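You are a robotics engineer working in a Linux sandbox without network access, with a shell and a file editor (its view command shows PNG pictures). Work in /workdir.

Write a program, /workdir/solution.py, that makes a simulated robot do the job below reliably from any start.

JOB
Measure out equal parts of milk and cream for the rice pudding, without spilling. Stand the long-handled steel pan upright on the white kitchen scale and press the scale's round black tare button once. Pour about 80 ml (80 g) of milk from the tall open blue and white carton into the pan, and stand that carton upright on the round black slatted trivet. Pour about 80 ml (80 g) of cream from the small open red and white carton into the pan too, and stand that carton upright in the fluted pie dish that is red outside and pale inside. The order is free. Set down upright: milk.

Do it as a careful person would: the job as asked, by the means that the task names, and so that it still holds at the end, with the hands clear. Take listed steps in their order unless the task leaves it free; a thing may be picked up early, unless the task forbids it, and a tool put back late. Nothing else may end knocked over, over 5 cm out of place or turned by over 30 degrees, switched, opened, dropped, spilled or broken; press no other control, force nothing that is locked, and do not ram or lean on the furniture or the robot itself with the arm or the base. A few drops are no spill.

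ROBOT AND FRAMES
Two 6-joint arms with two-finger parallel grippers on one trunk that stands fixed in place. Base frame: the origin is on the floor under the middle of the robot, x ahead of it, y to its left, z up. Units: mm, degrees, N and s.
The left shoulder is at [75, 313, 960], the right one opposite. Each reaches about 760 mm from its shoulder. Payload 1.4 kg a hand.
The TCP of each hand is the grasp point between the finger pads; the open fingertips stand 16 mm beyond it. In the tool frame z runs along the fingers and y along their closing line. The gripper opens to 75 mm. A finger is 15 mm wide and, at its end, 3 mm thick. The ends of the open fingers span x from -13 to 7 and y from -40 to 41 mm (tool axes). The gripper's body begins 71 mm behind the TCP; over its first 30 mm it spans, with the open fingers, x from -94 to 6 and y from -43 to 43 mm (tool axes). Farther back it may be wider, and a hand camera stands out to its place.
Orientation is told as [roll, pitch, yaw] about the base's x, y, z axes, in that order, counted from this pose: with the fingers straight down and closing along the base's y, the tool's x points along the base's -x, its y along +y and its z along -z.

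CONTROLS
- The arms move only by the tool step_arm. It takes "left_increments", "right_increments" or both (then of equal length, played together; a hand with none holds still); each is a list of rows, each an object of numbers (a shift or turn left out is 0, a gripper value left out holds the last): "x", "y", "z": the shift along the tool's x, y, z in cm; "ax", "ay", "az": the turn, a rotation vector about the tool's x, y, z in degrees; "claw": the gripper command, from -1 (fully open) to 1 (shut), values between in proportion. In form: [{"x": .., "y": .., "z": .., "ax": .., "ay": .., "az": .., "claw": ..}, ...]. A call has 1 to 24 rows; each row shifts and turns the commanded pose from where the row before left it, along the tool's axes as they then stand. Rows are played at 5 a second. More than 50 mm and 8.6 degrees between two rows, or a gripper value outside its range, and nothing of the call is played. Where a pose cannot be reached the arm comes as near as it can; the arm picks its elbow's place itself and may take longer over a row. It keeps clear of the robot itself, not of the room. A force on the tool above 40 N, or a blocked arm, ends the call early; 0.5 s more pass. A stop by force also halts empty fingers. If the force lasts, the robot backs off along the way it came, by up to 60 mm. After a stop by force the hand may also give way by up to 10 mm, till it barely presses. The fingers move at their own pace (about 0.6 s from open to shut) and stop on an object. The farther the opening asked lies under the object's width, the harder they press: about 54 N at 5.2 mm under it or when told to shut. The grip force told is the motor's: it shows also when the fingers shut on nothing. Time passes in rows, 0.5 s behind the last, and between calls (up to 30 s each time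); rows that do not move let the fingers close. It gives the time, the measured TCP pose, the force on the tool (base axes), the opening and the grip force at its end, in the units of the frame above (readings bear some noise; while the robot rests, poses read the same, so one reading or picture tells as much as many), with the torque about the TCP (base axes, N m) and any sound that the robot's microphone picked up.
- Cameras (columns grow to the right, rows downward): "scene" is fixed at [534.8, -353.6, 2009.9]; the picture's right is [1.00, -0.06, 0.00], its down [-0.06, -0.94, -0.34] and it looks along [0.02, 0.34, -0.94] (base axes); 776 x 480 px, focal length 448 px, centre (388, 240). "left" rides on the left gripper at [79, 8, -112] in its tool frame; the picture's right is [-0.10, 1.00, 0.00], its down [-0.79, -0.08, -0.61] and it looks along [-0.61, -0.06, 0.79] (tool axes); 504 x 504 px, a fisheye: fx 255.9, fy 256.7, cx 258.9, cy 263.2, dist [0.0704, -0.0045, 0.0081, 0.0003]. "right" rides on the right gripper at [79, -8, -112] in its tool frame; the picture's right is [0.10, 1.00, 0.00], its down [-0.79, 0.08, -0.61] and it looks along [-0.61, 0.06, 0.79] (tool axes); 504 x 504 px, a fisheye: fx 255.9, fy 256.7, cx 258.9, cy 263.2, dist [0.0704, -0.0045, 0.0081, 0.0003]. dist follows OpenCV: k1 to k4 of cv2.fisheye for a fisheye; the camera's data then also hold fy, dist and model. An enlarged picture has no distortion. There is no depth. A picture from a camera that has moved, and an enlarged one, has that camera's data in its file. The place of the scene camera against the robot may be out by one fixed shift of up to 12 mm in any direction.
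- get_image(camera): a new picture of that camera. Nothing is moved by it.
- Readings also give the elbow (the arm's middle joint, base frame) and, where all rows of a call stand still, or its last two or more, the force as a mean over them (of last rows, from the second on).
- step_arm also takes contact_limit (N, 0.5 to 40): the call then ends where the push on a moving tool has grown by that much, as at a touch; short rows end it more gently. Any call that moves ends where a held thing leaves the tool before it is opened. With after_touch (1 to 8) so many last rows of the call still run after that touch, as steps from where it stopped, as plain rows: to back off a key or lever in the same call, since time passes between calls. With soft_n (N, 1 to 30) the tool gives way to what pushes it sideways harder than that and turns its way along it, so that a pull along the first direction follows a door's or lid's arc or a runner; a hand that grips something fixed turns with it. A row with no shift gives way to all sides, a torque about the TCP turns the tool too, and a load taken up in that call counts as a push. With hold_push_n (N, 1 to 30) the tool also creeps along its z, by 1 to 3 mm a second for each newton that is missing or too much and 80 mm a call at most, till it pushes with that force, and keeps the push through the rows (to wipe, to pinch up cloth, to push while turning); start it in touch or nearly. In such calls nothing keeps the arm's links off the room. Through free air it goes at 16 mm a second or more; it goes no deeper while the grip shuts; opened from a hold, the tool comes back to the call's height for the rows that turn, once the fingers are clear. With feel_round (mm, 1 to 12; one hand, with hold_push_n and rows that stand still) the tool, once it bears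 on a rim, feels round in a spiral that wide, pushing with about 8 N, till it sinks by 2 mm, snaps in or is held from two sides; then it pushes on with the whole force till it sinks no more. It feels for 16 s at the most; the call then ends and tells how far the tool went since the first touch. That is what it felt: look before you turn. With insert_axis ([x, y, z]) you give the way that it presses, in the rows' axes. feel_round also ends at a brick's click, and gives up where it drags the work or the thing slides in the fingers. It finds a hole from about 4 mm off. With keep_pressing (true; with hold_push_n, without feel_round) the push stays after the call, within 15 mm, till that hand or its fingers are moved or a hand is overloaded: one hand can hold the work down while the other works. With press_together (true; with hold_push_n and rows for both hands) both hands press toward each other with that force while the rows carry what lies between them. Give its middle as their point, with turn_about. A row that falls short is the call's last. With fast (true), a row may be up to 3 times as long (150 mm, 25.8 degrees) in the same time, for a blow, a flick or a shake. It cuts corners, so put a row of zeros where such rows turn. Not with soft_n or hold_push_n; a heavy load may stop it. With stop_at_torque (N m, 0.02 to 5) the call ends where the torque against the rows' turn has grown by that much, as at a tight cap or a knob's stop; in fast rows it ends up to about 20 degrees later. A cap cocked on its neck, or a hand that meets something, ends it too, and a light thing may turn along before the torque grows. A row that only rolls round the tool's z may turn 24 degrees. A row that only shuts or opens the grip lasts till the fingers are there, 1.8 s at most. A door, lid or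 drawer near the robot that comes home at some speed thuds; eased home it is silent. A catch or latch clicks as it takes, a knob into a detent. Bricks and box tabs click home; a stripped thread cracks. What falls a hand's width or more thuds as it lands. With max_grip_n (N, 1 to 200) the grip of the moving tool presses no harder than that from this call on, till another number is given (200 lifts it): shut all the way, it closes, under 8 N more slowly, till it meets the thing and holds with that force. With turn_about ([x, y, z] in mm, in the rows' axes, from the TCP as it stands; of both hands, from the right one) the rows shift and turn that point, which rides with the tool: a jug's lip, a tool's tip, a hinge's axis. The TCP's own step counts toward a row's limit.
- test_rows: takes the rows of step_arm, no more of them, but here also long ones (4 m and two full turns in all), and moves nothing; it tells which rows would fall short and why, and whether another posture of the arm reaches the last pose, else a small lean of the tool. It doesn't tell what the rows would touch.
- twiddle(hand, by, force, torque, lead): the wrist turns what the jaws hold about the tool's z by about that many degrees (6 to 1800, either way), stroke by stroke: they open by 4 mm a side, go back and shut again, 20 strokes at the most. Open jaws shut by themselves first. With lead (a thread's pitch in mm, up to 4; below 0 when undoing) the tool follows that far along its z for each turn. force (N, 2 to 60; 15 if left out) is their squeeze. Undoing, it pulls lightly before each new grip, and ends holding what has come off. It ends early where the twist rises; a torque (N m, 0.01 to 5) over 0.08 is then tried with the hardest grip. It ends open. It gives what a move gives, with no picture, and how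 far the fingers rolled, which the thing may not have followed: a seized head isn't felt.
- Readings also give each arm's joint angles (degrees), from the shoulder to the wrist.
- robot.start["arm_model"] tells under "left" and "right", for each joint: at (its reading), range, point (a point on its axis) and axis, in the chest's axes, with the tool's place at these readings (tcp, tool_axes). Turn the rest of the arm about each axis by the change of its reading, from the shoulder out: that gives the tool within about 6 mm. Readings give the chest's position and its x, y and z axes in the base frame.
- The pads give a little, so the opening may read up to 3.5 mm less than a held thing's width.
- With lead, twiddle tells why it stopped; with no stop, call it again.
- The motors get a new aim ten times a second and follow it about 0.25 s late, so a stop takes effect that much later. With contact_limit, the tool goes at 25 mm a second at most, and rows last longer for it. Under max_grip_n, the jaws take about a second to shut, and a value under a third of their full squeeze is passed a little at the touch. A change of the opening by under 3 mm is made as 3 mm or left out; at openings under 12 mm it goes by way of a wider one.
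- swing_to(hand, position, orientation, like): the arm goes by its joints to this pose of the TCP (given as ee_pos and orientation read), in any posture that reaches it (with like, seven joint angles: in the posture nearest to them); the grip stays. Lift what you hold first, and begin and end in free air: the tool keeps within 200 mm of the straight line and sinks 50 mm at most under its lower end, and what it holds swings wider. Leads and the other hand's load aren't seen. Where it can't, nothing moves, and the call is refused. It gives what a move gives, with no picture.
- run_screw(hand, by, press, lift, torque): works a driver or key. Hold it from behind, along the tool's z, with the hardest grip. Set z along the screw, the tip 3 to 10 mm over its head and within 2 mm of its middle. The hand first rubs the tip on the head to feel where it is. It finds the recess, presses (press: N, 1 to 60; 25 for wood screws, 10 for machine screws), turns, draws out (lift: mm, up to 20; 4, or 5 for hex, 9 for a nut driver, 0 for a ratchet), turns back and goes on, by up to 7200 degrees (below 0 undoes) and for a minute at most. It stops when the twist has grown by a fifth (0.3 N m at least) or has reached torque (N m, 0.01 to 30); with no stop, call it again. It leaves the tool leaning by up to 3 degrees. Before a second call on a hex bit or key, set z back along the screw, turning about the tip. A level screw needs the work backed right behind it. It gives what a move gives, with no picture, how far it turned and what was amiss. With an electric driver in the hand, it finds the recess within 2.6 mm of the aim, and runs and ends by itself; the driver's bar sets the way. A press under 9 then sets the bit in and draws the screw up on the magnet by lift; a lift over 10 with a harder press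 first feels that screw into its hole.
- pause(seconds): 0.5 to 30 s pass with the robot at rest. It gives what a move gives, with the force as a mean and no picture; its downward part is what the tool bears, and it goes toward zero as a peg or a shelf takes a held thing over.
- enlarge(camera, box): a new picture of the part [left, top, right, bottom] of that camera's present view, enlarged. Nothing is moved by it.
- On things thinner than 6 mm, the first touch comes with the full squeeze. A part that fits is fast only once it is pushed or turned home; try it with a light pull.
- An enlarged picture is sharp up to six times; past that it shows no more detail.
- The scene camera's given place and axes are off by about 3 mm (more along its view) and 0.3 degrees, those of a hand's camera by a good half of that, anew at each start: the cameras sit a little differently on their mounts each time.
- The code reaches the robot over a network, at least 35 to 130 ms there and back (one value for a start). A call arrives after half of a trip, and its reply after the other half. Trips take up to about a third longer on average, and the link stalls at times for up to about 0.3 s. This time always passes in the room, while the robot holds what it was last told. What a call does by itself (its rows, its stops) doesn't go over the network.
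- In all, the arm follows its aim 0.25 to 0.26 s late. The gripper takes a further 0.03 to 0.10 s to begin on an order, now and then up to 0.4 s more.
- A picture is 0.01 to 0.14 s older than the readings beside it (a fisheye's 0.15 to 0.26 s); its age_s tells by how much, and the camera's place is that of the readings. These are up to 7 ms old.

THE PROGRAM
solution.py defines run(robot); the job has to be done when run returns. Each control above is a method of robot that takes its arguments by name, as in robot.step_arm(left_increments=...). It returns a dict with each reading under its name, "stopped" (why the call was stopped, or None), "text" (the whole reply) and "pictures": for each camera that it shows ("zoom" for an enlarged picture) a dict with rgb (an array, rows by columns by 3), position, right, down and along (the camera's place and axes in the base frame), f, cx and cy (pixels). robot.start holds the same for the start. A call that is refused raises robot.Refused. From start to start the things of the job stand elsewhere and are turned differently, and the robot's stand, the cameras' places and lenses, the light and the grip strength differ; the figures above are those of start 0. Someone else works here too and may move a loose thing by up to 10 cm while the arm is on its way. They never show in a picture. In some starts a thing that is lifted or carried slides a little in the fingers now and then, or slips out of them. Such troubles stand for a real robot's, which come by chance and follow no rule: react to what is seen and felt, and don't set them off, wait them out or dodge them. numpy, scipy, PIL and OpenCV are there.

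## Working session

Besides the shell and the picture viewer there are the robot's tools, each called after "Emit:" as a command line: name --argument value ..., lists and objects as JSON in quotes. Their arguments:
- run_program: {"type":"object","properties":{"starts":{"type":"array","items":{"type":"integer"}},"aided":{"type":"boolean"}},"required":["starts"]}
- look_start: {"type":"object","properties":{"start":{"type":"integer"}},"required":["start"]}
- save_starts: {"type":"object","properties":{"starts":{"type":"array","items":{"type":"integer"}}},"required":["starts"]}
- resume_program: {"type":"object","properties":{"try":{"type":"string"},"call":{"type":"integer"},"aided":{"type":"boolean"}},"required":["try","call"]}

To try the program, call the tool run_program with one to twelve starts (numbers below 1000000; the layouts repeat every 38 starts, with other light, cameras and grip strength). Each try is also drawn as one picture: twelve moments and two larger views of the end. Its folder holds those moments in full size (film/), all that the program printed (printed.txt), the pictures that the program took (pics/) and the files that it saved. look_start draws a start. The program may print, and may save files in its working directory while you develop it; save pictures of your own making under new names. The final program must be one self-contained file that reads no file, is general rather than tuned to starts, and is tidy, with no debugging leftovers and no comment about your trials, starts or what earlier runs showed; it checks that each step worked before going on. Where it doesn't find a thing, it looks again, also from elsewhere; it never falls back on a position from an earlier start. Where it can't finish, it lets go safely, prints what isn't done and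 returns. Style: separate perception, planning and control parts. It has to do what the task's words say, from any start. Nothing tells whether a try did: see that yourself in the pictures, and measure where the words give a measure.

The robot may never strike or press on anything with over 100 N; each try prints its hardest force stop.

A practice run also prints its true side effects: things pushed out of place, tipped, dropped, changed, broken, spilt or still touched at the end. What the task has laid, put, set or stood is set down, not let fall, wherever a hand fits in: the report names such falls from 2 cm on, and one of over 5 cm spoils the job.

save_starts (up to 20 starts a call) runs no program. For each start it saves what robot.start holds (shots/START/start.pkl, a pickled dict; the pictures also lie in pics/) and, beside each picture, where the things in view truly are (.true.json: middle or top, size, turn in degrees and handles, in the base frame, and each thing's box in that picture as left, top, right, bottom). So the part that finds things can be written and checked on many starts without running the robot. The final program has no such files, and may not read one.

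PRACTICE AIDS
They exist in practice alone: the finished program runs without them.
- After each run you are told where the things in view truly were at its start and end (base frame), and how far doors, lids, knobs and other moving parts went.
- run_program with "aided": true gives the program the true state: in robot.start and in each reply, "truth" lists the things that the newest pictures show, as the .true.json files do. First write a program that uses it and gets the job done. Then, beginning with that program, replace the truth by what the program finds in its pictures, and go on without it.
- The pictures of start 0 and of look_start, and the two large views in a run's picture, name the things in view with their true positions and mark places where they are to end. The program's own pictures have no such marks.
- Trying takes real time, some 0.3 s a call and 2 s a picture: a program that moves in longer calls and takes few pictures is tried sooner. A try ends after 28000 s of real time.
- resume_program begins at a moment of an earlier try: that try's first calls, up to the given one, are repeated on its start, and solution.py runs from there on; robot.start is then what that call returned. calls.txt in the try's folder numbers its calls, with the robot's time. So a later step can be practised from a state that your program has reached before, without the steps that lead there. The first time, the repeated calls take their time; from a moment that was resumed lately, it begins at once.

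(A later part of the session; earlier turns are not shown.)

```bash
cd /workdir && wc -l src/*.py && cat src/a_geometry.py src/b_models.py
```

```text
  190 src/a_geometry.py
  152 src/b_models.py
  444 src/c_perception.py
   58 src/d_display.py
  390 src/e_planning.py
  237 src/f_control.py
  389 src/g_job.py
 1860 total
"""Measure milk and cream into a pan on a kitchen scale.

Units are mm, degrees, N and g. A pose is a 4 x 4 matrix, or a stack of them.
The parts are: geometry, models of the things, perception, planning, control
and the job itself.
"""
import contextlib
import functools
import itertools

import cv2
import numpy as np
from scipy.optimize import least_squares
from scipy.sparse import csr_matrix
from scipy.sparse.csgraph import dijkstra
from scipy.spatial import ConvexHull, cKDTree
from scipy.spatial.distance import cdist
from scipy.spatial.transform import Rotation


class Trouble(Exception):
    """A step of the job cannot be done."""


class Setback(Trouble):
    """A step has gone wrong in a way that another try may put right."""


class Lost(Setback):
    """The thing that is named is not where it was thought to be."""


# ---------------------------------------------------------------------------
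# Geometry
# ---------------------------------------------------------------------------

SIDES = ("left", "right")
UP = np.array([0.0, 0.0, 1.0])
COUNTER = 900.0
UPPER_ARM, FOREARM, WRIST = 264.0, (245.0, 60.0), 74.0
OPENING = 75.0


def other(side):
    return SIDES[1 - SIDES.index(side)]


def table(*axes):
    """All combinations of the given values, as one array for each."""
    return [part.ravel() for part in np.meshgrid(*axes, indexing="ij")]


def shift(x=0.0, y=0.0, z=0.0):
    offset = np.stack(np.broadcast_arrays(x, y, z), -1)
    pose = np.tile(np.eye(4), offset.shape[:-1] + (1, 1))
    pose[..., :3, 3] = offset
    return pose


def turn(axis, degrees):
    """Rotation about the axis "x", "y" or "z"."""
    angle = np.radians(degrees)
    i, j = {"x": (1, 2), "y": (2, 0), "z": (0, 1)}[axis]
    pose = np.tile(np.eye(4), np.shape(angle) + (1, 1))
    pose[..., i, i] = pose[..., j, j] = np.cos(angle)
    pose[..., j, i] = np.sin(angle)
    pose[..., i, j] = -np.sin(angle)
    return pose


def to_pose(vector):
    """Pose from a position and a rotation vector."""
    pose = shift(*vector[:3])
    pose[:3, :3] = cv2.Rodrigues(np.radians(vector[3:6]))[0]
    return pose


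def to_vector(pose):
    return np.r_[pose[:3, 3], Rotation.from_matrix(pose[:3, :3]).as_rotvec(degrees=True)]


def inverse(pose):
    return np.linalg.inv(pose)


def carry(pose, points):
    """Points given in the frame of a pose, in the frame outside it."""
    return points @ np.swapaxes(pose[..., :3, :3], -1, -2) + pose[..., None, :3, 3]


def length(vectors):
    return np.sqrt(np.sum(np.square(vectors), -1))


def heading(vector):
    return np.degrees(np.arctan2(vector[..., 1], vector[..., 0]))


def wrap(degrees):
    return (degrees + 180.0) % 360.0 - 180.0


def lean(pose):
    return np.degrees(np.arccos(np.clip(pose[..., 2, 2], -1, 1)))


def between(start, end, parts):
    return start + np.multiply.outer(parts, end - start)


LEVEL_TOOL = turn("y", 90.0)
WRIST_TO_TCP = shift(44.0, 0.0, 166.3)
LENS, FINGERTIP = np.array([79.0, 0.0, -112.0]), np.array([4.0, 0.0, 16.0])


def hand_pose(x=0.0, y=0.0, z=0.0, yaw=0.0, dip=0.0, roll=0.0):
    """The tool at a place, heading for yaw and pointing down by dip."""
    return shift(x, y, z) @ turn("z", yaw) @ turn("y", dip) @ turn("x", roll) @ LEVEL_TOOL


def hand_state(tool):
    """The six values from which hand_pose makes a tool pose."""
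    attitude = Rotation.from_matrix((tool @ LEVEL_TOOL.T)[:3, :3])
    return np.r_[tool[:3, 3], attitude.as_euler("ZYX", degrees=True)]


def arm_frames(side, joints):
    """Shoulder, elbow, forearm end, wrist and tool frames, by the readings."""
    sign = -1.0 if side == "left" else 1.0
    q = np.moveaxis(np.asarray(joints, float), -1, 0)
    shoulder = shift(60.0, -300.0 * sign, 960.0) @ turn("z", sign * q[0]) @ shift(20.0)
    elbow = shoulder @ turn("y", q[1]) @ shift(z=UPPER_ARM) @ turn("y", q[2] - 90.0)
    forearm = elbow @ shift(FOREARM[0], 0.0, FOREARM[1]) @ turn("y", q[3])
    wrist = forearm @ shift(WRIST) @ turn("z", sign * (90.0 - q[4])) @ turn("x", sign * q[5])
    return shoulder, elbow, forearm, wrist, wrist @ LEVEL_TOOL @ WRIST_TO_TCP


def arm_joints(side, tool):
    """Joint angles for tool poses, NaN where they are out of reach."""
    sign = -1.0 if side == "left" else 1.0
    wrist = shift(-60.0, 300.0 * sign, -960.0) @ tool @ inverse(LEVEL_TOOL @ WRIST_TO_TCP)
    swing = heading(wrist[..., :3, 3])
    m = turn("z", -swing) @ wrist
    pitch = np.arctan2(-m[..., 2, 0], m[..., 0, 0])
    yaw = np.degrees(np.arcsin(np.clip(m[..., 1, 0], -1, 1)))
    roll = np.degrees(np.arctan2(-m[..., 1, 2], m[..., 1, 1]))
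    out = m[..., 0, 3] - 20.0 - WRIST * np.cos(pitch)
    up = m[..., 2, 3] + WRIST * np.sin(pitch)
    lower = np.hypot(*FOREARM)
    cosine = (out ** 2 + up ** 2 - UPPER_ARM ** 2 - lower ** 2) / (2 * UPPER_ARM * lower)
    bend = np.arccos(np.where(abs(cosine) <= 1, cosine, np.nan))
    q2 = np.degrees(np.arctan2(out, up) - np.arctan2(lower * np.sin(bend), UPPER_ARM + lower * cosine))
    q3 = np.degrees(bend + np.arctan2(FOREARM[1], FOREARM[0]))
    q4 = wrap(np.degrees(pitch) - q2 - q3 + 90.0)
    return np.stack([sign * swing, q2, q3, q4, 90.0 - sign * yaw, sign * roll], -1)



FINGER_BALLS = 32
COARSE_BALLS = np.r_[0:32:4, 15, 31:54]


def hand_balls(gap):
    """Balls as rows of middle and radius that cover the gripper, its fingers first."""
    finger = []
    for z, count in ((12.0, 2), (0.0, 3), (-14.0, 3), (-30.0, 4), (-50.0, 4)):
        radius = 5.6 - 0.1 * z
        finger += [(x, gap / 2 + radius - 1, z, radius) for x in np.linspace(7 - radius, z - 28 + radius, count)]
    body = [(x, y, -85.0, 18.0) for x in (-78.0, -44.0, -10.0) for y in (-28.0, 0.0, 28.0)]
    rest = [(-44, 0, -122, 35), (-44, 0, -166, 42), (10, 0, -120, 16), (45, 0, -120, 14), (79, 0, -120, 21)]
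    return np.vstack([finger, np.multiply(finger, (1, -1, 1, 1)), body, rest])


def place_balls(pose, balls):
    middles = carry(pose, balls[:, :3])
    return np.concatenate([middles, np.broadcast_to(balls[:, 3:], middles.shape[:-1] + (1,))], -1)


def arm_balls(frames, gap):
    """Balls that cover an arm with the given frames, from the fingers to the elbow."""
    _, elbow, forearm, _, tool = frames
    links = np.array([(x, 0, FOREARM[1], 36) for x in (200, 160, 120, 80, 40)] + [(0, 0, 10, 55)], float)
    return np.concatenate([place_balls(tool, hand_balls(gap)),
                           place_balls(forearm, np.array([(0.0, 0, 0, 45), (WRIST, 0, 25, 42)])),
                           place_balls(elbow, links)], -2)


def ball_distance(points, balls):
    """Distance from points to the nearest of some balls."""
    return (cdist(points.reshape(-1, 3), balls[:, :3]) - balls[:, 3]).min(1).reshape(points.shape[:-1])

# ---------------------------------------------------------------------------
# Models of the things: each has its origin in the middle of its foot
# ---------------------------------------------------------------------------

EDGE_STEP = 6.0


def line(start, end, face=UP, next_face=-UP):
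    """Edge points as rows of place, tangent and the normals of the two faces."""
    start, end = np.array(start, float), np.array(end, float)
    count = max(2, int(length(end - start) / EDGE_STEP))
    places = start + np.outer((np.arange(count) + 0.5) / count, end - start)
    rest = np.r_[(end - start) / length(end - start), face, next_face]
    return np.c_[places, np.tile(rest, (count, 1))]


def arc(centre, radius, start=0.0, end=360.0, wall=0):
    """A level arc; with wall = 1 or -1 the top or the foot of an outer wall."""
    count = max(3, int(np.radians(end - start) * max(radius, 15.0) / EDGE_STEP))
    angle = np.radians(start + (end - start) * (np.arange(count) + 0.5) / count)
    out = np.c_[np.cos(angle), np.sin(angle), 0 * angle]
    up = np.tile(UP, (count, 1))
    return np.c_[centre + radius * out, np.cross(up, out), up * (wall or 1), out if wall else -up]


def rectangle(centre, depth, width, corner=0.0, wall=0):
    """A level rectangle, with wall as for an arc."""
    parts, half = [], np.array([depth, width, 0.0]) / 2
    for quarter in range(4):
        out, along = turn("z", 90.0 * quarter)[:3, :2].T
        middle, run = centre + out * half, along * (abs(along) @ half - corner)
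        parts.append(line(middle - run, middle + run, UP * (wall or 1), out if wall else -UP))
        if corner:
            parts.append(arc(middle + run - out * corner, corner, 90.0 * quarter, 90.0 * quarter + 90.0, wall))
    return np.vstack(parts)


def rod(start, end, across, depth, sides):
    """The long edges of a round rod, of which two make its outline from any side."""
    start, end = np.array(start, float), np.array(end, float)
    first = np.array([0.0, 1.0, 0.0])
    second = np.cross(end - start, first) / length(end - start)
    angle = np.arange(2 * sides + 1)[:, None] * np.pi / sides
    places = across * np.cos(angle) * first + depth * np.sin(angle) * second
    normals = depth * np.cos(angle) * first + across * np.sin(angle) * second
    return np.vstack([line(start + places[k], end + places[k], normals[k - 1], normals[k + 1])
                      for k in range(1, 2 * sides, 2)])


def lathe(profile):
    """The level edges of a turned body whose profile is given as radii and heights, from its foot up."""
    profile, parts = np.array(profile, float), []
    runs = np.diff(profile, axis=0)
    for (radius, z), faces in zip(profile[1:], zip(runs, runs[1:])):
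        part = arc(z * UP, radius, wall=1)
        parts.append(np.hstack([part[:, :6], *[rise * part[:, 9:] - run * UP for run, rise in faces]]))
    return np.vstack(parts)


def ring(radius, z, count):
    angle = np.linspace(0.0, 2 * np.pi, count, endpoint=False)
    return np.c_[radius * np.cos(angle), radius * np.sin(angle), np.full(count, z)]


def walls(middle, half, rounding):
    """Points on the upright walls of a box with rounded upright edges."""
    half = np.array(half)
    points = np.transpose(table(*[np.linspace(-size, size, int(size / 20.0) + 2) for size in half]))
    points = points[(abs(points[:, :2]) == half[:2]).any(1)]
    core = points[:, :2].clip(rounding - half[:2], half[:2] - rounding)
    out = points[:, :2] - core
    return np.c_[core + out * rounding / (length(out)[:, None] + 1e-9), points[:, 2]] + middle


class Model:
    """What a thing looks like and the room it takes up.

    edges: its outline; rims: the part of it that is the same however the thing
    is turned; patches: (colour, points, share of them that show it); mark:
    (colour, points) that tell how it is turned; solids: boxes with rounded
    upright edges as (middle, half size, rounding); symmetry: the turn after
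    which it looks the same, 0 for a round thing; flips: turns that only a close
    fit tells apart; crispness: the share of its outline that pictures usually show.
    """

    width = 7.4

    def __init__(self, edges, solids, symmetry, rims=None, patches=(), mark=None, flips=(0.0,), crispness=0.88):
        self.edges, self.solids, self.symmetry, self.crispness = np.vstack(edges), solids, symmetry, crispness
        self.rims, self.patches, self.mark, self.flips = rims, patches, mark, flips
        self.skin = np.vstack([walls(*solid) for solid in solids])

    def distance(self, pose, points):
        """Distance from points to the thing at a pose, below zero inside it."""
        inside, nearest = carry(inverse(pose), points.reshape(-1, 3)), np.inf
        for middle, half, rounding in self.solids:
            x, y, z = (abs(inside - middle) - half + (rounding, rounding, 0.0)).T
            flat = np.hypot(x.clip(0), y.clip(0)) + np.maximum(x, y).clip(max=0) - rounding
            nearest = np.minimum(nearest, np.hypot(flat.clip(0), z.clip(0)) + np.maximum(flat, z).clip(max=0))
        return nearest.reshape(points.shape[:-1])


class Carton(Model):
    """An open carton with a short spout in the middle of its flat top."""

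    def __init__(self, width, height, colour):
        self.width, self.height = width, height
        self.lip = np.array([10.0, 0.0, height + 13.0])
        edges = [rectangle(0 * UP, width, width, wall=-1), rectangle(height * UP, width, width, wall=1)]
        for quarter in range(4):
            a, b = turn("z", 90.0 * quarter)[:3, :2].T
            edges.append(line((a + b) * width / 2, (a + b) * width / 2 + height * UP, a, b))
        core = np.vstack([ring(0.3 * width, z, 4) for z in np.linspace(0.1, 0.9, 5) * height])
        solids = [(UP * height / 2, (width / 2 + 1, width / 2 + 1, height / 2), 0.0),
                  (UP * (height + 6.5), (12.0, 12.0, 6.5), 12.0)]
        super().__init__(edges, solids, 90.0, patches=[(colour + " or pale", core, 1.0), (colour, core, 0.15)])


PAN_RIM, PAN_HEIGHT = 70.0, 72.0
SCALE_TOP, PLATFORM = 18.0, np.array([18.0, 0.0, 18.0])
DISPLAY, BUTTON = np.array([-86.0, 0.0, 18.0]), np.array([-86.0, -55.0, 21.0])
TRIVET_TOP, DISH_FLOOR = 18.0, 7.0

MODELS = {
    "scale": Model(
        [rectangle(16.5 * UP, 218.0, 170.0, 17.0, wall=1), rectangle(12.0 * UP, 220.0, 170.0, 17.0, wall=-1),
         rectangle(DISPLAY, 22.0, 60.0), arc(BUTTON - 2.5 * UP, 8.5)],
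        [(9.0 * UP, (110.0, 85.0, 9.0), 17.0)], 180.0, flips=(0.0, 180.0),
        patches=[("pale", np.vstack([ring(75.0, SCALE_TOP, 12), ring(35.0, SCALE_TOP, 6)]), 1.0)]),
    "dish": Model(
        [arc(42.5 * UP, 128.0)], [(22.5 * UP, (130.0, 130.0, 22.5), 130.0)], 0.0,
        rims=arc(42.5 * UP, 128.0),
        patches=[("pale", np.vstack([ring(105.0, 43.0, 12), ring(50.0, 43.0, 6)]), 1.0),
                 ("red", ring(110.0, 15.0, 16), 0.1)]),
    "milk": Carton(66.8, 220.5, "blue"),
    "cream": Carton(53.3, 120.5, "red"),
    "pan": Model(
        [arc(PAN_HEIGHT * UP, PAN_RIM, -60.0, 240.0), rod((105.0, 0.0, 59.0), (205.0, 0.0, 82.0), 14.0, 11.0, 8),
         rod((78.0, 0.0, 54.0), (103.0, 0.0, 58.5), 11.5, 8.5, 8), rod(5.0 * UP, 60.0 * UP, 65.7, 65.7, 24),
         lathe([(0.0, 0.0), (61.0, 0.0), (64.3, 1.5), (65.7, 5.0), (65.7, 60.0)])],
        [(38.0 * UP, (71.0, 71.0, 38.0), 71.0), ((105.0, 0.0, 60.0), (40.0, 14.0, 18.0), 5.0),
         ((180.0, 0.0, 79.0), (40.0, 17.0, 20.0), 10.0)], 360.0, crispness=0.74,
        rims=arc(PAN_HEIGHT * UP, PAN_RIM), mark=("pale", ring(5.0, 57.0, 6) + (88.0, 0.0, 0.0))),
    "trivet": Model(
        [arc(17.0 * UP, 89.5, wall=1), arc(10.0 * UP, 89.5, wall=-1), arc(17.0 * UP, 82.0)],
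        [(9.0 * UP, (90.0, 90.0, 9.0), 90.0)], 0.0, crispness=0.66,
        rims=np.vstack([arc(17.0 * UP, 89.5), arc(17.0 * UP, 82.0)]),
        patches=[("dull", np.vstack([ring(80.0, TRIVET_TOP, 12), ring(40.0, TRIVET_TOP, 6)]), 0.8),
                 ("striped", np.vstack([ring(65.0, TRIVET_TOP, 12), ring(30.0, TRIVET_TOP, 6)]), 0.7)]),
}
```

```bash
cd /workdir && cat src/c_perception.py
```

```text
# ---------------------------------------------------------------------------
# Perception
# ---------------------------------------------------------------------------

def camera_pose(picture):
    pose = shift(*picture["position"])
    axes = np.array([picture["right"], picture["down"], picture["along"]]).T
    pose[:3, :3] = Rotation.from_matrix(axes).as_matrix()
    return pose


def sample(image, pixels):
    """Image values at an array of pixels."""
    flat = pixels.reshape(-1, 2).astype(np.float32)
    grid = np.resize(flat, (len(flat) // 512 + 1, 512, 2))
    values = cv2.remap(image, grid, None, cv2.INTER_LINEAR)
    return values.reshape(grid.shape[0] * 512, -1)[:len(flat)].reshape(pixels.shape[:-1] + image.shape[2:])


def ramp(value, low, high):
    return np.clip((value - low) / (high - low), 0.0, 1.0)


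class View:
    """A picture of a hand camera, with the joint readings and openings of both arms."""

    def __init__(self, side, picture, mount, joints, gaps):
        self.side, self.mount, self.gaps = side, mount, gaps
        self.joints = {**joints, side: arm_joints(side, camera_pose(picture) @ inverse(mount))}
        self.rgb = np.asarray(picture["rgb"], np.uint8)
        self.focus = np.array([picture["f"], picture.get("fy", picture["f"])])
        self.centre = np.array([picture["cx"], picture["cy"]]) - 0.5
        self.fisheye = picture.get("dist")
        self._maps = {}

    def _stretch(self, angle):
        return np.polyval([*self.fisheye[::-1], 1.0], angle * angle)

    def pixels(self, points):
        """Pixels of points in the camera's frame."""
        if self.fisheye is None:
            return points[..., :2] / np.maximum(points[..., 2:], 1.0) * self.focus + self.centre
        radius = np.hypot(points[..., 0], points[..., 1]) + 1e-9
        angle = np.minimum(np.arctan2(radius, points[..., 2]), 1.6)
        return points[..., :2] * (angle * self._stretch(angle) / radius)[..., None] * self.focus + self.centre

    def rays(self, pixels):
        """Directions of a fisheye's pixels in the camera's frame."""
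        flat = (pixels - self.centre) / self.focus
        angle = radius = length(flat) + 1e-9
        for _ in range(6):
            angle = radius / self._stretch(angle)
        return np.c_[flat * (np.sin(angle) / radius)[:, None], np.cos(angle)]

    def layer(self, name):
        """A map over the picture: "smooth", "clear", "edges", "striped" or a colour."""
        if name not in self._maps:
            if " or " in name:
                self._maps[name] = np.maximum(*map(self.layer, name.split(" or ")))
            else:
                makers = {"smooth": self._smooth, "clear": self._clear, "edges": self._edges, "striped": self._striped}
                self._maps[name] = makers[name]() if name in makers else self._colour(name)
        return self._maps[name]

    def _smooth(self):
        return 4.0 * (cv2.GaussianBlur(np.float32(self.rgb), (0, 0), 0.7) + 8.0) ** 0.75

    def _clear(self):
        """Where neither the gripper nor the lens's border is in the way."""
        hidden = np.zeros(self.rgb.shape[:2], np.uint8)
        inner = self.gaps[self.side] / 2
        finger = np.array([(8, inner - 1, 17), (-14, inner - 1, 17), (8, inner + 4, 17), (8, inner - 1, -70),
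                           (-94, inner - 1, -70), (8, inner + 26, -66), (-60, inner + 26, -66)], float)
        body = np.array(list(itertools.product((-94, 8), (-60, 0, 60), (-60, -101, -140))), float)
        for part in (finger, finger * (1, -1, 1), body):
            outline = self.pixels(carry(inverse(self.mount), part)).clip(-4000, 4000)
            cv2.fillConvexPoly(hidden, cv2.convexHull(outline.astype(np.int32)), 1)
        hidden[[0, -1]] = hidden[:, [0, -1]] = 1
        if self.fisheye is not None:
            rows, columns = np.indices(hidden.shape)
            hidden[np.hypot(columns - self.centre[0], rows - self.centre[1]) > 1.15 * self.focus[0]] = 1
        return 1.0 - cv2.dilate(hidden, np.ones((7, 7), np.uint8)).astype(np.float32)

    def _edges(self):
        """Edge directions as doubled angles, so that clutter averages out."""
        smooth = cv2.GaussianBlur(self.layer("smooth"), (0, 0), 0.7)
        dx, dy = cv2.Sobel(smooth, -1, 1, 0) / 8, cv2.Sobel(smooth, -1, 0, 1) / 8
        xx, yy, xy = (dx * dx).mean(2), (dy * dy).mean(2), (dx * dy).mean(2)
        field = np.dstack([xx - yy, 2 * xy]) / (xx + yy + 25.0)[..., None]
        return cv2.GaussianBlur(field, (0, 0), 1.2)

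    def _striped(self):
        return ramp(length(cv2.GaussianBlur(self.layer("edges"), (0, 0), 2.0)), 0.1, 0.3)

    def _colour(self, name):
        red, green, blue = np.moveaxis(cv2.GaussianBlur(np.float32(self.rgb), (0, 0), 1.0) + 8.0, 2, 0)
        if name == "red":
            return ramp(red / np.maximum(green, blue), 2.0, 2.7) * ramp(red, 45.0, 70.0)
        if name == "blue":
            return ramp(blue / red, 1.3, 1.8) * ramp(blue, 35.0, 55.0)
        if name == "pale":
            return ramp(green, 70.0, 120.0) * ramp(green / red, 0.55, 0.7)
        return ramp(-green, -230.0, -110.0)


class World:
    """Estimates of the arms' errors and of the things' poses, with their covariance.

    An arm has six joint offsets, a shift of its base and an error of its
    camera's mount. A thing has a pose: in the base frame, or in the frame of
    the tool that holds it.
    """

    ARM_SPREAD = [0.7, 0.7, 0.7, 4.0, 2.0, 3.0, 20.0, 6.0, 5.0, 1.1, 1.1, 1.1, 0.12, 0.12, 0.12]
    ARM_DRIFT = [0.08, 0.1, 0.1, 0.18, 0.14, 0.14] + [0.0] * 9
    RESTING = [8.0, 8.0, 0.3, 0.1, 0.1, 5.0]
    GRIPPED = [5.0, 2.5, 5.0, 3.0, 6.0, 3.0]

    def __init__(self):
        self.slots = {side: np.arange(15) + 15 * k for k, side in enumerate(SIDES)}
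        self.slots.update({name: np.arange(6) + 30 + 6 * k for k, name in enumerate(MODELS)})
        self.mean = np.zeros(30 + 6 * len(MODELS))
        self.covariance = np.diag(np.square(self.ARM_SPREAD * 2 + self.RESTING * len(MODELS)))
        self.anchor, self.holder = {}, {}

    def part(self, name, state=None):
        return (self.mean if state is None else state)[self.slots[name]]

    def frames(self, side, joints, state=None):
        """The true frames of an arm at the given readings."""
        error = self.part(side, state)
        return [shift(*error[6:9]) @ frame for frame in arm_frames(side, joints + error[:6])]

    def tool(self, side, joints, state=None):
        return self.frames(side, joints, state)[-1]

    def joints(self, side, tool):
        """The readings at which the tool truly has the given poses."""
        error = self.part(side)
        return arm_joints(side, shift(*-error[6:9]) @ tool) - error[:6]

    def camera(self, view, state=None):
        error = to_pose(self.part(view.side, state)[9:])
        return self.tool(view.side, view.joints[view.side], state) @ error @ view.mount

    def pose(self, name, state=None):
        """A thing's pose in the base frame, or in the tool's frame if it is held."""
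        error = to_pose(self.part(name, state))
        pose = error @ self.anchor[name]
        if name not in self.holder:
            pose[:3, 3] = self.anchor[name][:3, 3] + error[:3, 3]
        return pose

    def placed(self, name, view, state=None):
        """A thing's pose in the base frame at the time of a view."""
        pose, side = self.pose(name, state), self.holder.get(name)
        return self.tool(side, view.joints[side], state) @ pose if side else pose

    def seen(self, name, view, state=None):
        """A thing's pose in the frame of a view's camera."""
        return inverse(self.camera(view, state)) @ self.placed(name, view, state)

    def resting(self):
        return [name for name in self.anchor if name not in self.holder]

    def copy(self):
        twin = World()
        twin.adopt(self)
        return twin

    def adopt(self, twin):
        self.mean, self.covariance = twin.mean.copy(), twin.covariance.copy()
        self.anchor, self.holder = dict(twin.anchor), dict(twin.holder)

    def put(self, name, pose, holder=None):
        """Start a new estimate of a thing's pose."""
        slot = self.slots[name]
        self.anchor[name], self.mean[slot] = pose, 0.0
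        self.covariance[slot] = self.covariance[:, slot] = 0.0
        self.covariance[slot, slot] = np.square(self.GRIPPED if holder else self.RESTING)
        self.holder.pop(name, None)
        if holder:
            self.holder[name] = holder

    def drift(self):
        """Allow for the arms' errors changing with posture and load, and for things shifting."""
        for name, slot in self.slots.items():
            spread = self.ARM_DRIFT if name in SIDES else self.GRIPPED if name in self.holder else self.RESTING
            self.covariance[slot, slot] += np.square(spread) * (1.0 if name in SIDES else 0.05)

    def slope(self, function, state, slots):
        """Value of a function of the state, and its slope in the given entries."""
        value = function(state)
        steps = 0.01 * np.eye(len(state))[slots]
        return value, np.stack([function(state + step) - value for step in steps], -1) / 0.01

    def refine(self, state, measures):
        """One robust Gauss-Newton step; measures are (slots, slope, error, weight)."""
        information = np.linalg.inv(self.covariance)
        pull = information @ (self.mean - state)
        for slots, slope, error, weight in measures:
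            information[np.ix_(slots, slots)] += slope.T @ (slope * weight[:, None])
            pull[slots] += slope.T @ (weight * error)
        covariance = np.linalg.inv(information)
        return state + covariance @ pull, (covariance + covariance.T) / 2


def features(view):
    """The rays to the distinct spots of a picture, and the words that describe them."""
    grey = (16.0 * np.sqrt(view.rgb.mean(2))).clip(0, 255).astype(np.uint8)
    sift = cv2.SIFT_create(1200, contrastThreshold=0.015)
    spots, words = sift.detectAndCompute(grey, view.layer("clear").astype(np.uint8))
    if len(spots) < 3:
        return np.zeros((3, 3)), np.zeros((3, 128))
    return view.rays(np.array([spot.pt for spot in spots]) - 0.25), np.sqrt(words / (words.sum(1)[:, None] + 1e-6))


def match(first, second):
    """Pairs of rays to the same features in two pictures."""
    unlike = 1.0 - first[1] @ second[1].T
    best, nearest = unlike.argmin(1), np.partition(unlike, 1, axis=1)
    good = (unlike.argmin(0)[best] == np.arange(len(best))) & (nearest[:, 0] < 0.6 * nearest[:, 1])
    return np.stack([first[0][good], second[0][best[good]]], 1)


def calibrate(world, views):
    """Find the arms' errors from the condition that rays to one feature meet."""
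    found = [features(view) for view in views]
    pairs = {(i, j): match(found[i], found[j]) for i, j in itertools.combinations(range(len(views)), 2)}
    pairs = {key: rays for key, rays in pairs.items() if len(rays) >= 10}
    if not pairs:
        raise Trouble("the hand cameras show too little to calibrate the arms")
    numbers, rays = np.repeat(list(pairs), [len(rays) for rays in pairs.values()], 0), np.vstack(list(pairs.values()))

    def misses(state):
        cameras = np.array([world.camera(view, state) for view in views])[numbers]
        directions = np.einsum("nkij,nkj->nki", cameras[..., :3, :3], rays)
        normals = np.cross((cameras[:, 0] - cameras[:, 1])[:, None, :3, 3], directions)
        volume = np.sum(normals[:, 0] * directions[:, 1], 1)
        return volume / np.sqrt(np.sum(normals ** 2, (1, 2)) + 1.0) * views[0].focus[0]

    state, slots = world.mean, np.arange(30)
    for width in (25, 20, 15, 10, 7, 5, 3, 2, 1.5, 1, 1, 1, 0.7, 0.7, 0.7):
        miss, slope = world.slope(misses, state, slots)
        weight = 0.15 / (width + miss ** 2 / width) ** 2
        state, covariance = world.refine(state, [(slots, slope, -miss, weight)])
    world.mean, world.covariance = state, covariance
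    return np.mean(abs(miss) < 1.0)


def outline(edges, seen, view):
    """Pixels and normals of edge points for poses in a camera's frame, and which of them show."""
    eye = -np.einsum("...ji,...j->...i", seen[..., :3, :3], seen[..., :3, 3])[..., None, :] - edges[:, :3]
    shown = (np.sum(eye * edges[:, 6:9], -1) > 0) != (np.sum(eye * edges[:, 9:12], -1) > 0)
    pixels = view.pixels(carry(seen, edges[:, :3]))
    along = view.pixels(carry(seen, edges[:, :3] + edges[:, 3:6])) - pixels
    normals = along[..., ::-1] * (1, -1) / (length(along)[..., None] + 1e-9)
    return pixels, normals, shown & (sample(view.layer("clear"), pixels) > 0.5)


def edge_score(world, edges, poses, views, points=64):
    """How well edges in the pictures run along the outline, for each pose."""
    edges = edges[::max(1, len(edges) // points)]
    total, count = 0.0, 6.0 * len(views)
    for view in views:
        pixels, normals, shown = outline(edges, inverse(world.camera(view)) @ poses, view)
        field, (x, y) = sample(view.layer("edges"), pixels), np.moveaxis(normals, -1, 0)
        total += np.sum(shown * (field[..., 0] * (x * x - y * y) + field[..., 1] * 2 * x * y), -1)
        count += shown.sum(-1)
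    return np.maximum(total / count, 0.0)


def colour_score(world, patches, poses, views):
    """How well the colours in the pictures suit a model's patches, for each pose."""
    score = np.ones(len(poses))
    for colour, points, share in patches:
        total, count = 0.0, 0.1 * len(points) * len(views)
        for view in views:
            pixels = view.pixels(carry(inverse(world.camera(view)) @ poses, points))
            clear = sample(view.layer("clear"), pixels)
            total += np.sum(clear * sample(view.layer(colour), pixels), -1)
            count += clear.sum(-1)
        score *= np.minimum(total / count / share, 1.0)
    return score


def grid(centre, reach, step, yaws=(0.0,)):
    """Upright poses around a place."""
    x, y, yaw = table(*[centre[k] + np.arange(-reach[k], reach[k] + 1, step) for k in (0, 1)], yaws)
    return shift(x, y, centre[2]) @ turn("z", yaw)


def search(world, name, views, centre, reach):
    """Upright poses within reach of a place that suit the pictures, the best first."""
    model = MODELS[name]
    poses = grid(centre, reach, 7.0)
    for rival in set(world.resting()) - {name}:
        inside = MODELS[rival].distance(world.pose(rival), poses[:, :3, 3] + 9.0 * UP) < 0
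        poses = poses[~inside | (centre[2] > COUNTER + 5.0) | inside.all()]
    scores = colour_score(world, model.patches, poses, views)
    if model.rims is not None:
        likely = scores >= 0.3 * scores.max()
        poses = poses[likely]
        scores = scores[likely] * edge_score(world, model.rims, poses, views, 24)
    found = []
    for _ in range(4):
        pose = poses[scores.argmax()]
        scores = scores * (length(poses[:, :2, 3] - pose[:2, 3]) > 45.0)
        wide = 6.0 if model.rims is not None else 30.0
        for span, step, turns in ((wide, 6.0, np.arange(0.0, model.symmetry or 1.0, 8.0)),
                                  (6.0, 2.0, np.arange(-6.0, 6.1, 2.0) if model.symmetry else np.zeros(1))):
            near = grid(pose[:3, 3], (span, span), step, heading(pose[:3, 0]) + turns)
            fits = edge_score(world, model.edges, near, views, 64 if model.rims is None else 200)
            marks = colour_score(world, [(*model.mark, 1.0)], near, views) if model.mark else 0.0
            pose = near[(fits * (1.0 + 0.3 * marks)).argmax()]
        found.append((fits.max() * colour_score(world, model.patches, pose[None], views)[0], pose))
    found.sort(key=lambda entry: -entry[0])
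    return [pose @ turn("z", flip) for score, pose in found if score >= 0.6 * found[0][0] for flip in model.flips]


def in_sight(world, name, view):
    """Which of a thing's edge points are hidden neither by any of the things nor by the other arm."""
    points, far = carry(world.placed(name, view), MODELS[name].edges[::3, :3]), other(view.side)
    rays = between(points, world.camera(view)[:3, 3], np.linspace(0.01, 0.9, 30))
    gaps = ball_distance(rays, arm_balls(world.frames(far, view.joints[far]), view.gaps[far]))
    for thing in world.anchor:
        gaps = np.minimum(gaps, MODELS[thing].distance(world.placed(thing, view), rays) + 11.0 * (thing == name))
    return np.repeat(gaps.min(0) > 0.0, 3)[:len(MODELS[name].edges)]


def measure_edges(view, pixels, normals, radius):
    """Distance along each normal to the strongest edge nearby, and its strength."""
    offsets = np.arange(-radius - 1.0, radius + 1.1, 0.5)
    profile = sample(view.layer("smooth"), pixels[:, None] + offsets[:, None] * normals[:, None])
    change, offsets = length(profile[:, 2:] - profile[:, :-2]), offsets[1:-1]
    peak = np.zeros(change.shape, bool)
    peak[:, 1:-1] = (change[:, 1:-1] >= change[:, :-2]) & (change[:, 1:-1] >= change[:, 2:])
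    worth = peak * np.sqrt(change) * np.exp(-0.5 * (offsets / radius) ** 2)
    best, rows = worth.argmax(1).clip(1, len(offsets) - 2), np.arange(len(pixels))
    before, top, after = (change[rows, best + k] for k in (-1, 0, 1))
    between = np.clip(0.25 * (after - before) / np.maximum(2 * top - before - after, 1e-3), -0.25, 0.25)
    return offsets[best] + between, top * peak[rows, best]


def align(world, name, views):
    """Fit a thing's outline to the pictures.

    Returns the world so corrected, the number of distinct outline points in
    view and the quality of the fit, which is about 1 for the true pose.
    """
    fitted, edges = world.copy(), MODELS[name].edges
    sights = [in_sight(world, name, view) for view in views]
    for radius in (15, 11) * (name in world.holder) + (7, 5, 4, 3, 3, 2, 2):
        measures, count, hits = [], 0.0, 0.0
        for view, sight in zip(views, sights):
            pixels, normals, shown = outline(edges, fitted.seen(name, view), view)
            shown &= sight
            if shown.sum() < 6:
                continue
            points, pixels, normals = edges[shown, :3], pixels[shown], normals[shown]
            error, strength = measure_edges(view, pixels, normals, radius)
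            owners = {view.side, name, world.holder.get(name, name)}
            slots = np.sort(np.concatenate([world.slots[owner] for owner in owners]))
            seen, motion = world.slope(lambda state: world.seen(name, view, state), fitted.mean, slots)
            gradient = np.stack([np.sum((view.pixels(carry(seen, points) + step) - pixels) * normals, 1)
                                 for step in 0.01 * np.eye(3)], 1) / 0.01
            slope = np.einsum("ni,ijk,nj->nk", gradient, motion[:3], np.c_[points, np.ones(len(points))])
            distinct = 1.0 / np.exp(-cdist(pixels, pixels, "sqeuclidean") / 6.0).sum(1)
            weight = distinct * ramp(strength, 4.0, 25.0) / (1.0 + (2.0 * error / radius) ** 2) ** 2
            measures.append((slots, slope, error, weight * min(1.0, 25.0 / distinct.sum())))
            count, hits = count + distinct.sum(), hits + distinct @ ((abs(error) < 1.2) & (strength > 6.0))
        fitted.mean, fitted.covariance = world.refine(fitted.mean, measures)
    return fitted, count, hits / max(count, 1.0) / MODELS[name].crispness


FEW_POINTS, GOOD_FIT, FAIR_FIT = 20.0, 0.8, 0.68


def best_fit(world, name, views, poses):
    """The best of the fits that begin at the given poses, and its quality."""
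    fits = []
    for pose in poses:
        trial = world.copy()
        trial.put(name, pose, world.holder.get(name))
        fitted, count, quality = align(trial, name, views)
        fits.append((fitted, quality * min(1.0, count / (3.0 * FEW_POINTS))))
    return max(fits, key=lambda fit: fit[1])


def detect(world, name, views):
    """Look for a thing all over the counter; tells whether it is found."""
    fitted, quality = best_fit(world, name, views, search(world, name, views, (600.0, 0.0, COUNTER), (320.0, 560.0)))
    if quality > FAIR_FIT:
        world.adopt(fitted)
    return quality > FAIR_FIT


def track(world, name, views):
    """Follow a known thing, which may have been moved or have slid; tells whether it is seen."""
    fitted, count, quality = align(world, name, views)
    if count < FEW_POINTS:
        return False
    if quality < GOOD_FIT:
        if name in world.holder:
            x, pitch = table((-12.0, 0.0, 12.0), (-14.0, 0.0, 14.0))
            poses = shift(x) @ turn("y", pitch) @ world.pose(name)
        else:
            poses = search(world, name, views, world.pose(name)[:3, 3], (126.0, 126.0))
        moved, new_quality = best_fit(world, name, views, poses)
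        if new_quality > max(quality + 0.15, GOOD_FIT):
            fitted, quality = moved, new_quality
    if quality > FAIR_FIT:
        world.adopt(fitted)
    return quality > FAIR_FIT


def follow_print(world, name, earlier, view):
    """Follow a held carton by its print from one picture of its hand to the next; tells whether that worked."""
    model, held, lens = MODELS[name], world.pose(name), view.mount
    rays = match(features(earlier), features(view)) @ lens[:3, :3].T
    points = np.tile(lens[:3, 3], (len(rays), 1))
    for _ in range(20):
        points = points + model.distance(held, points).clip(max=50.0)[:, None] * rays[:, 0]
    printed = model.distance(held, points) < 0.5
    if printed.sum() < 7:
        return False

    def motion(slide):
        return shift(slide[0], 0.0, slide[1]) @ turn("y", slide[2])

    def misses(slide):
        sights = carry(motion(slide), points[printed]) - lens[:3, 3]
        return (sights / length(sights)[:, None] - rays[printed, 1]) * view.focus[0]

    slide = np.zeros(3)
    for width in (20.0, 4.0, 1.0):
        slide = least_squares(lambda slide: np.r_[misses(slide).ravel(), 0.1 * slide], slide,
                              loss="cauchy", f_scale=width).x
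    agreed = length(misses(slide)) < 2.0
    if agreed.sum() < max(6, 0.5 * len(agreed)):
        return False
    world.put(name, motion(slide) @ held, view.side)
    return True
```

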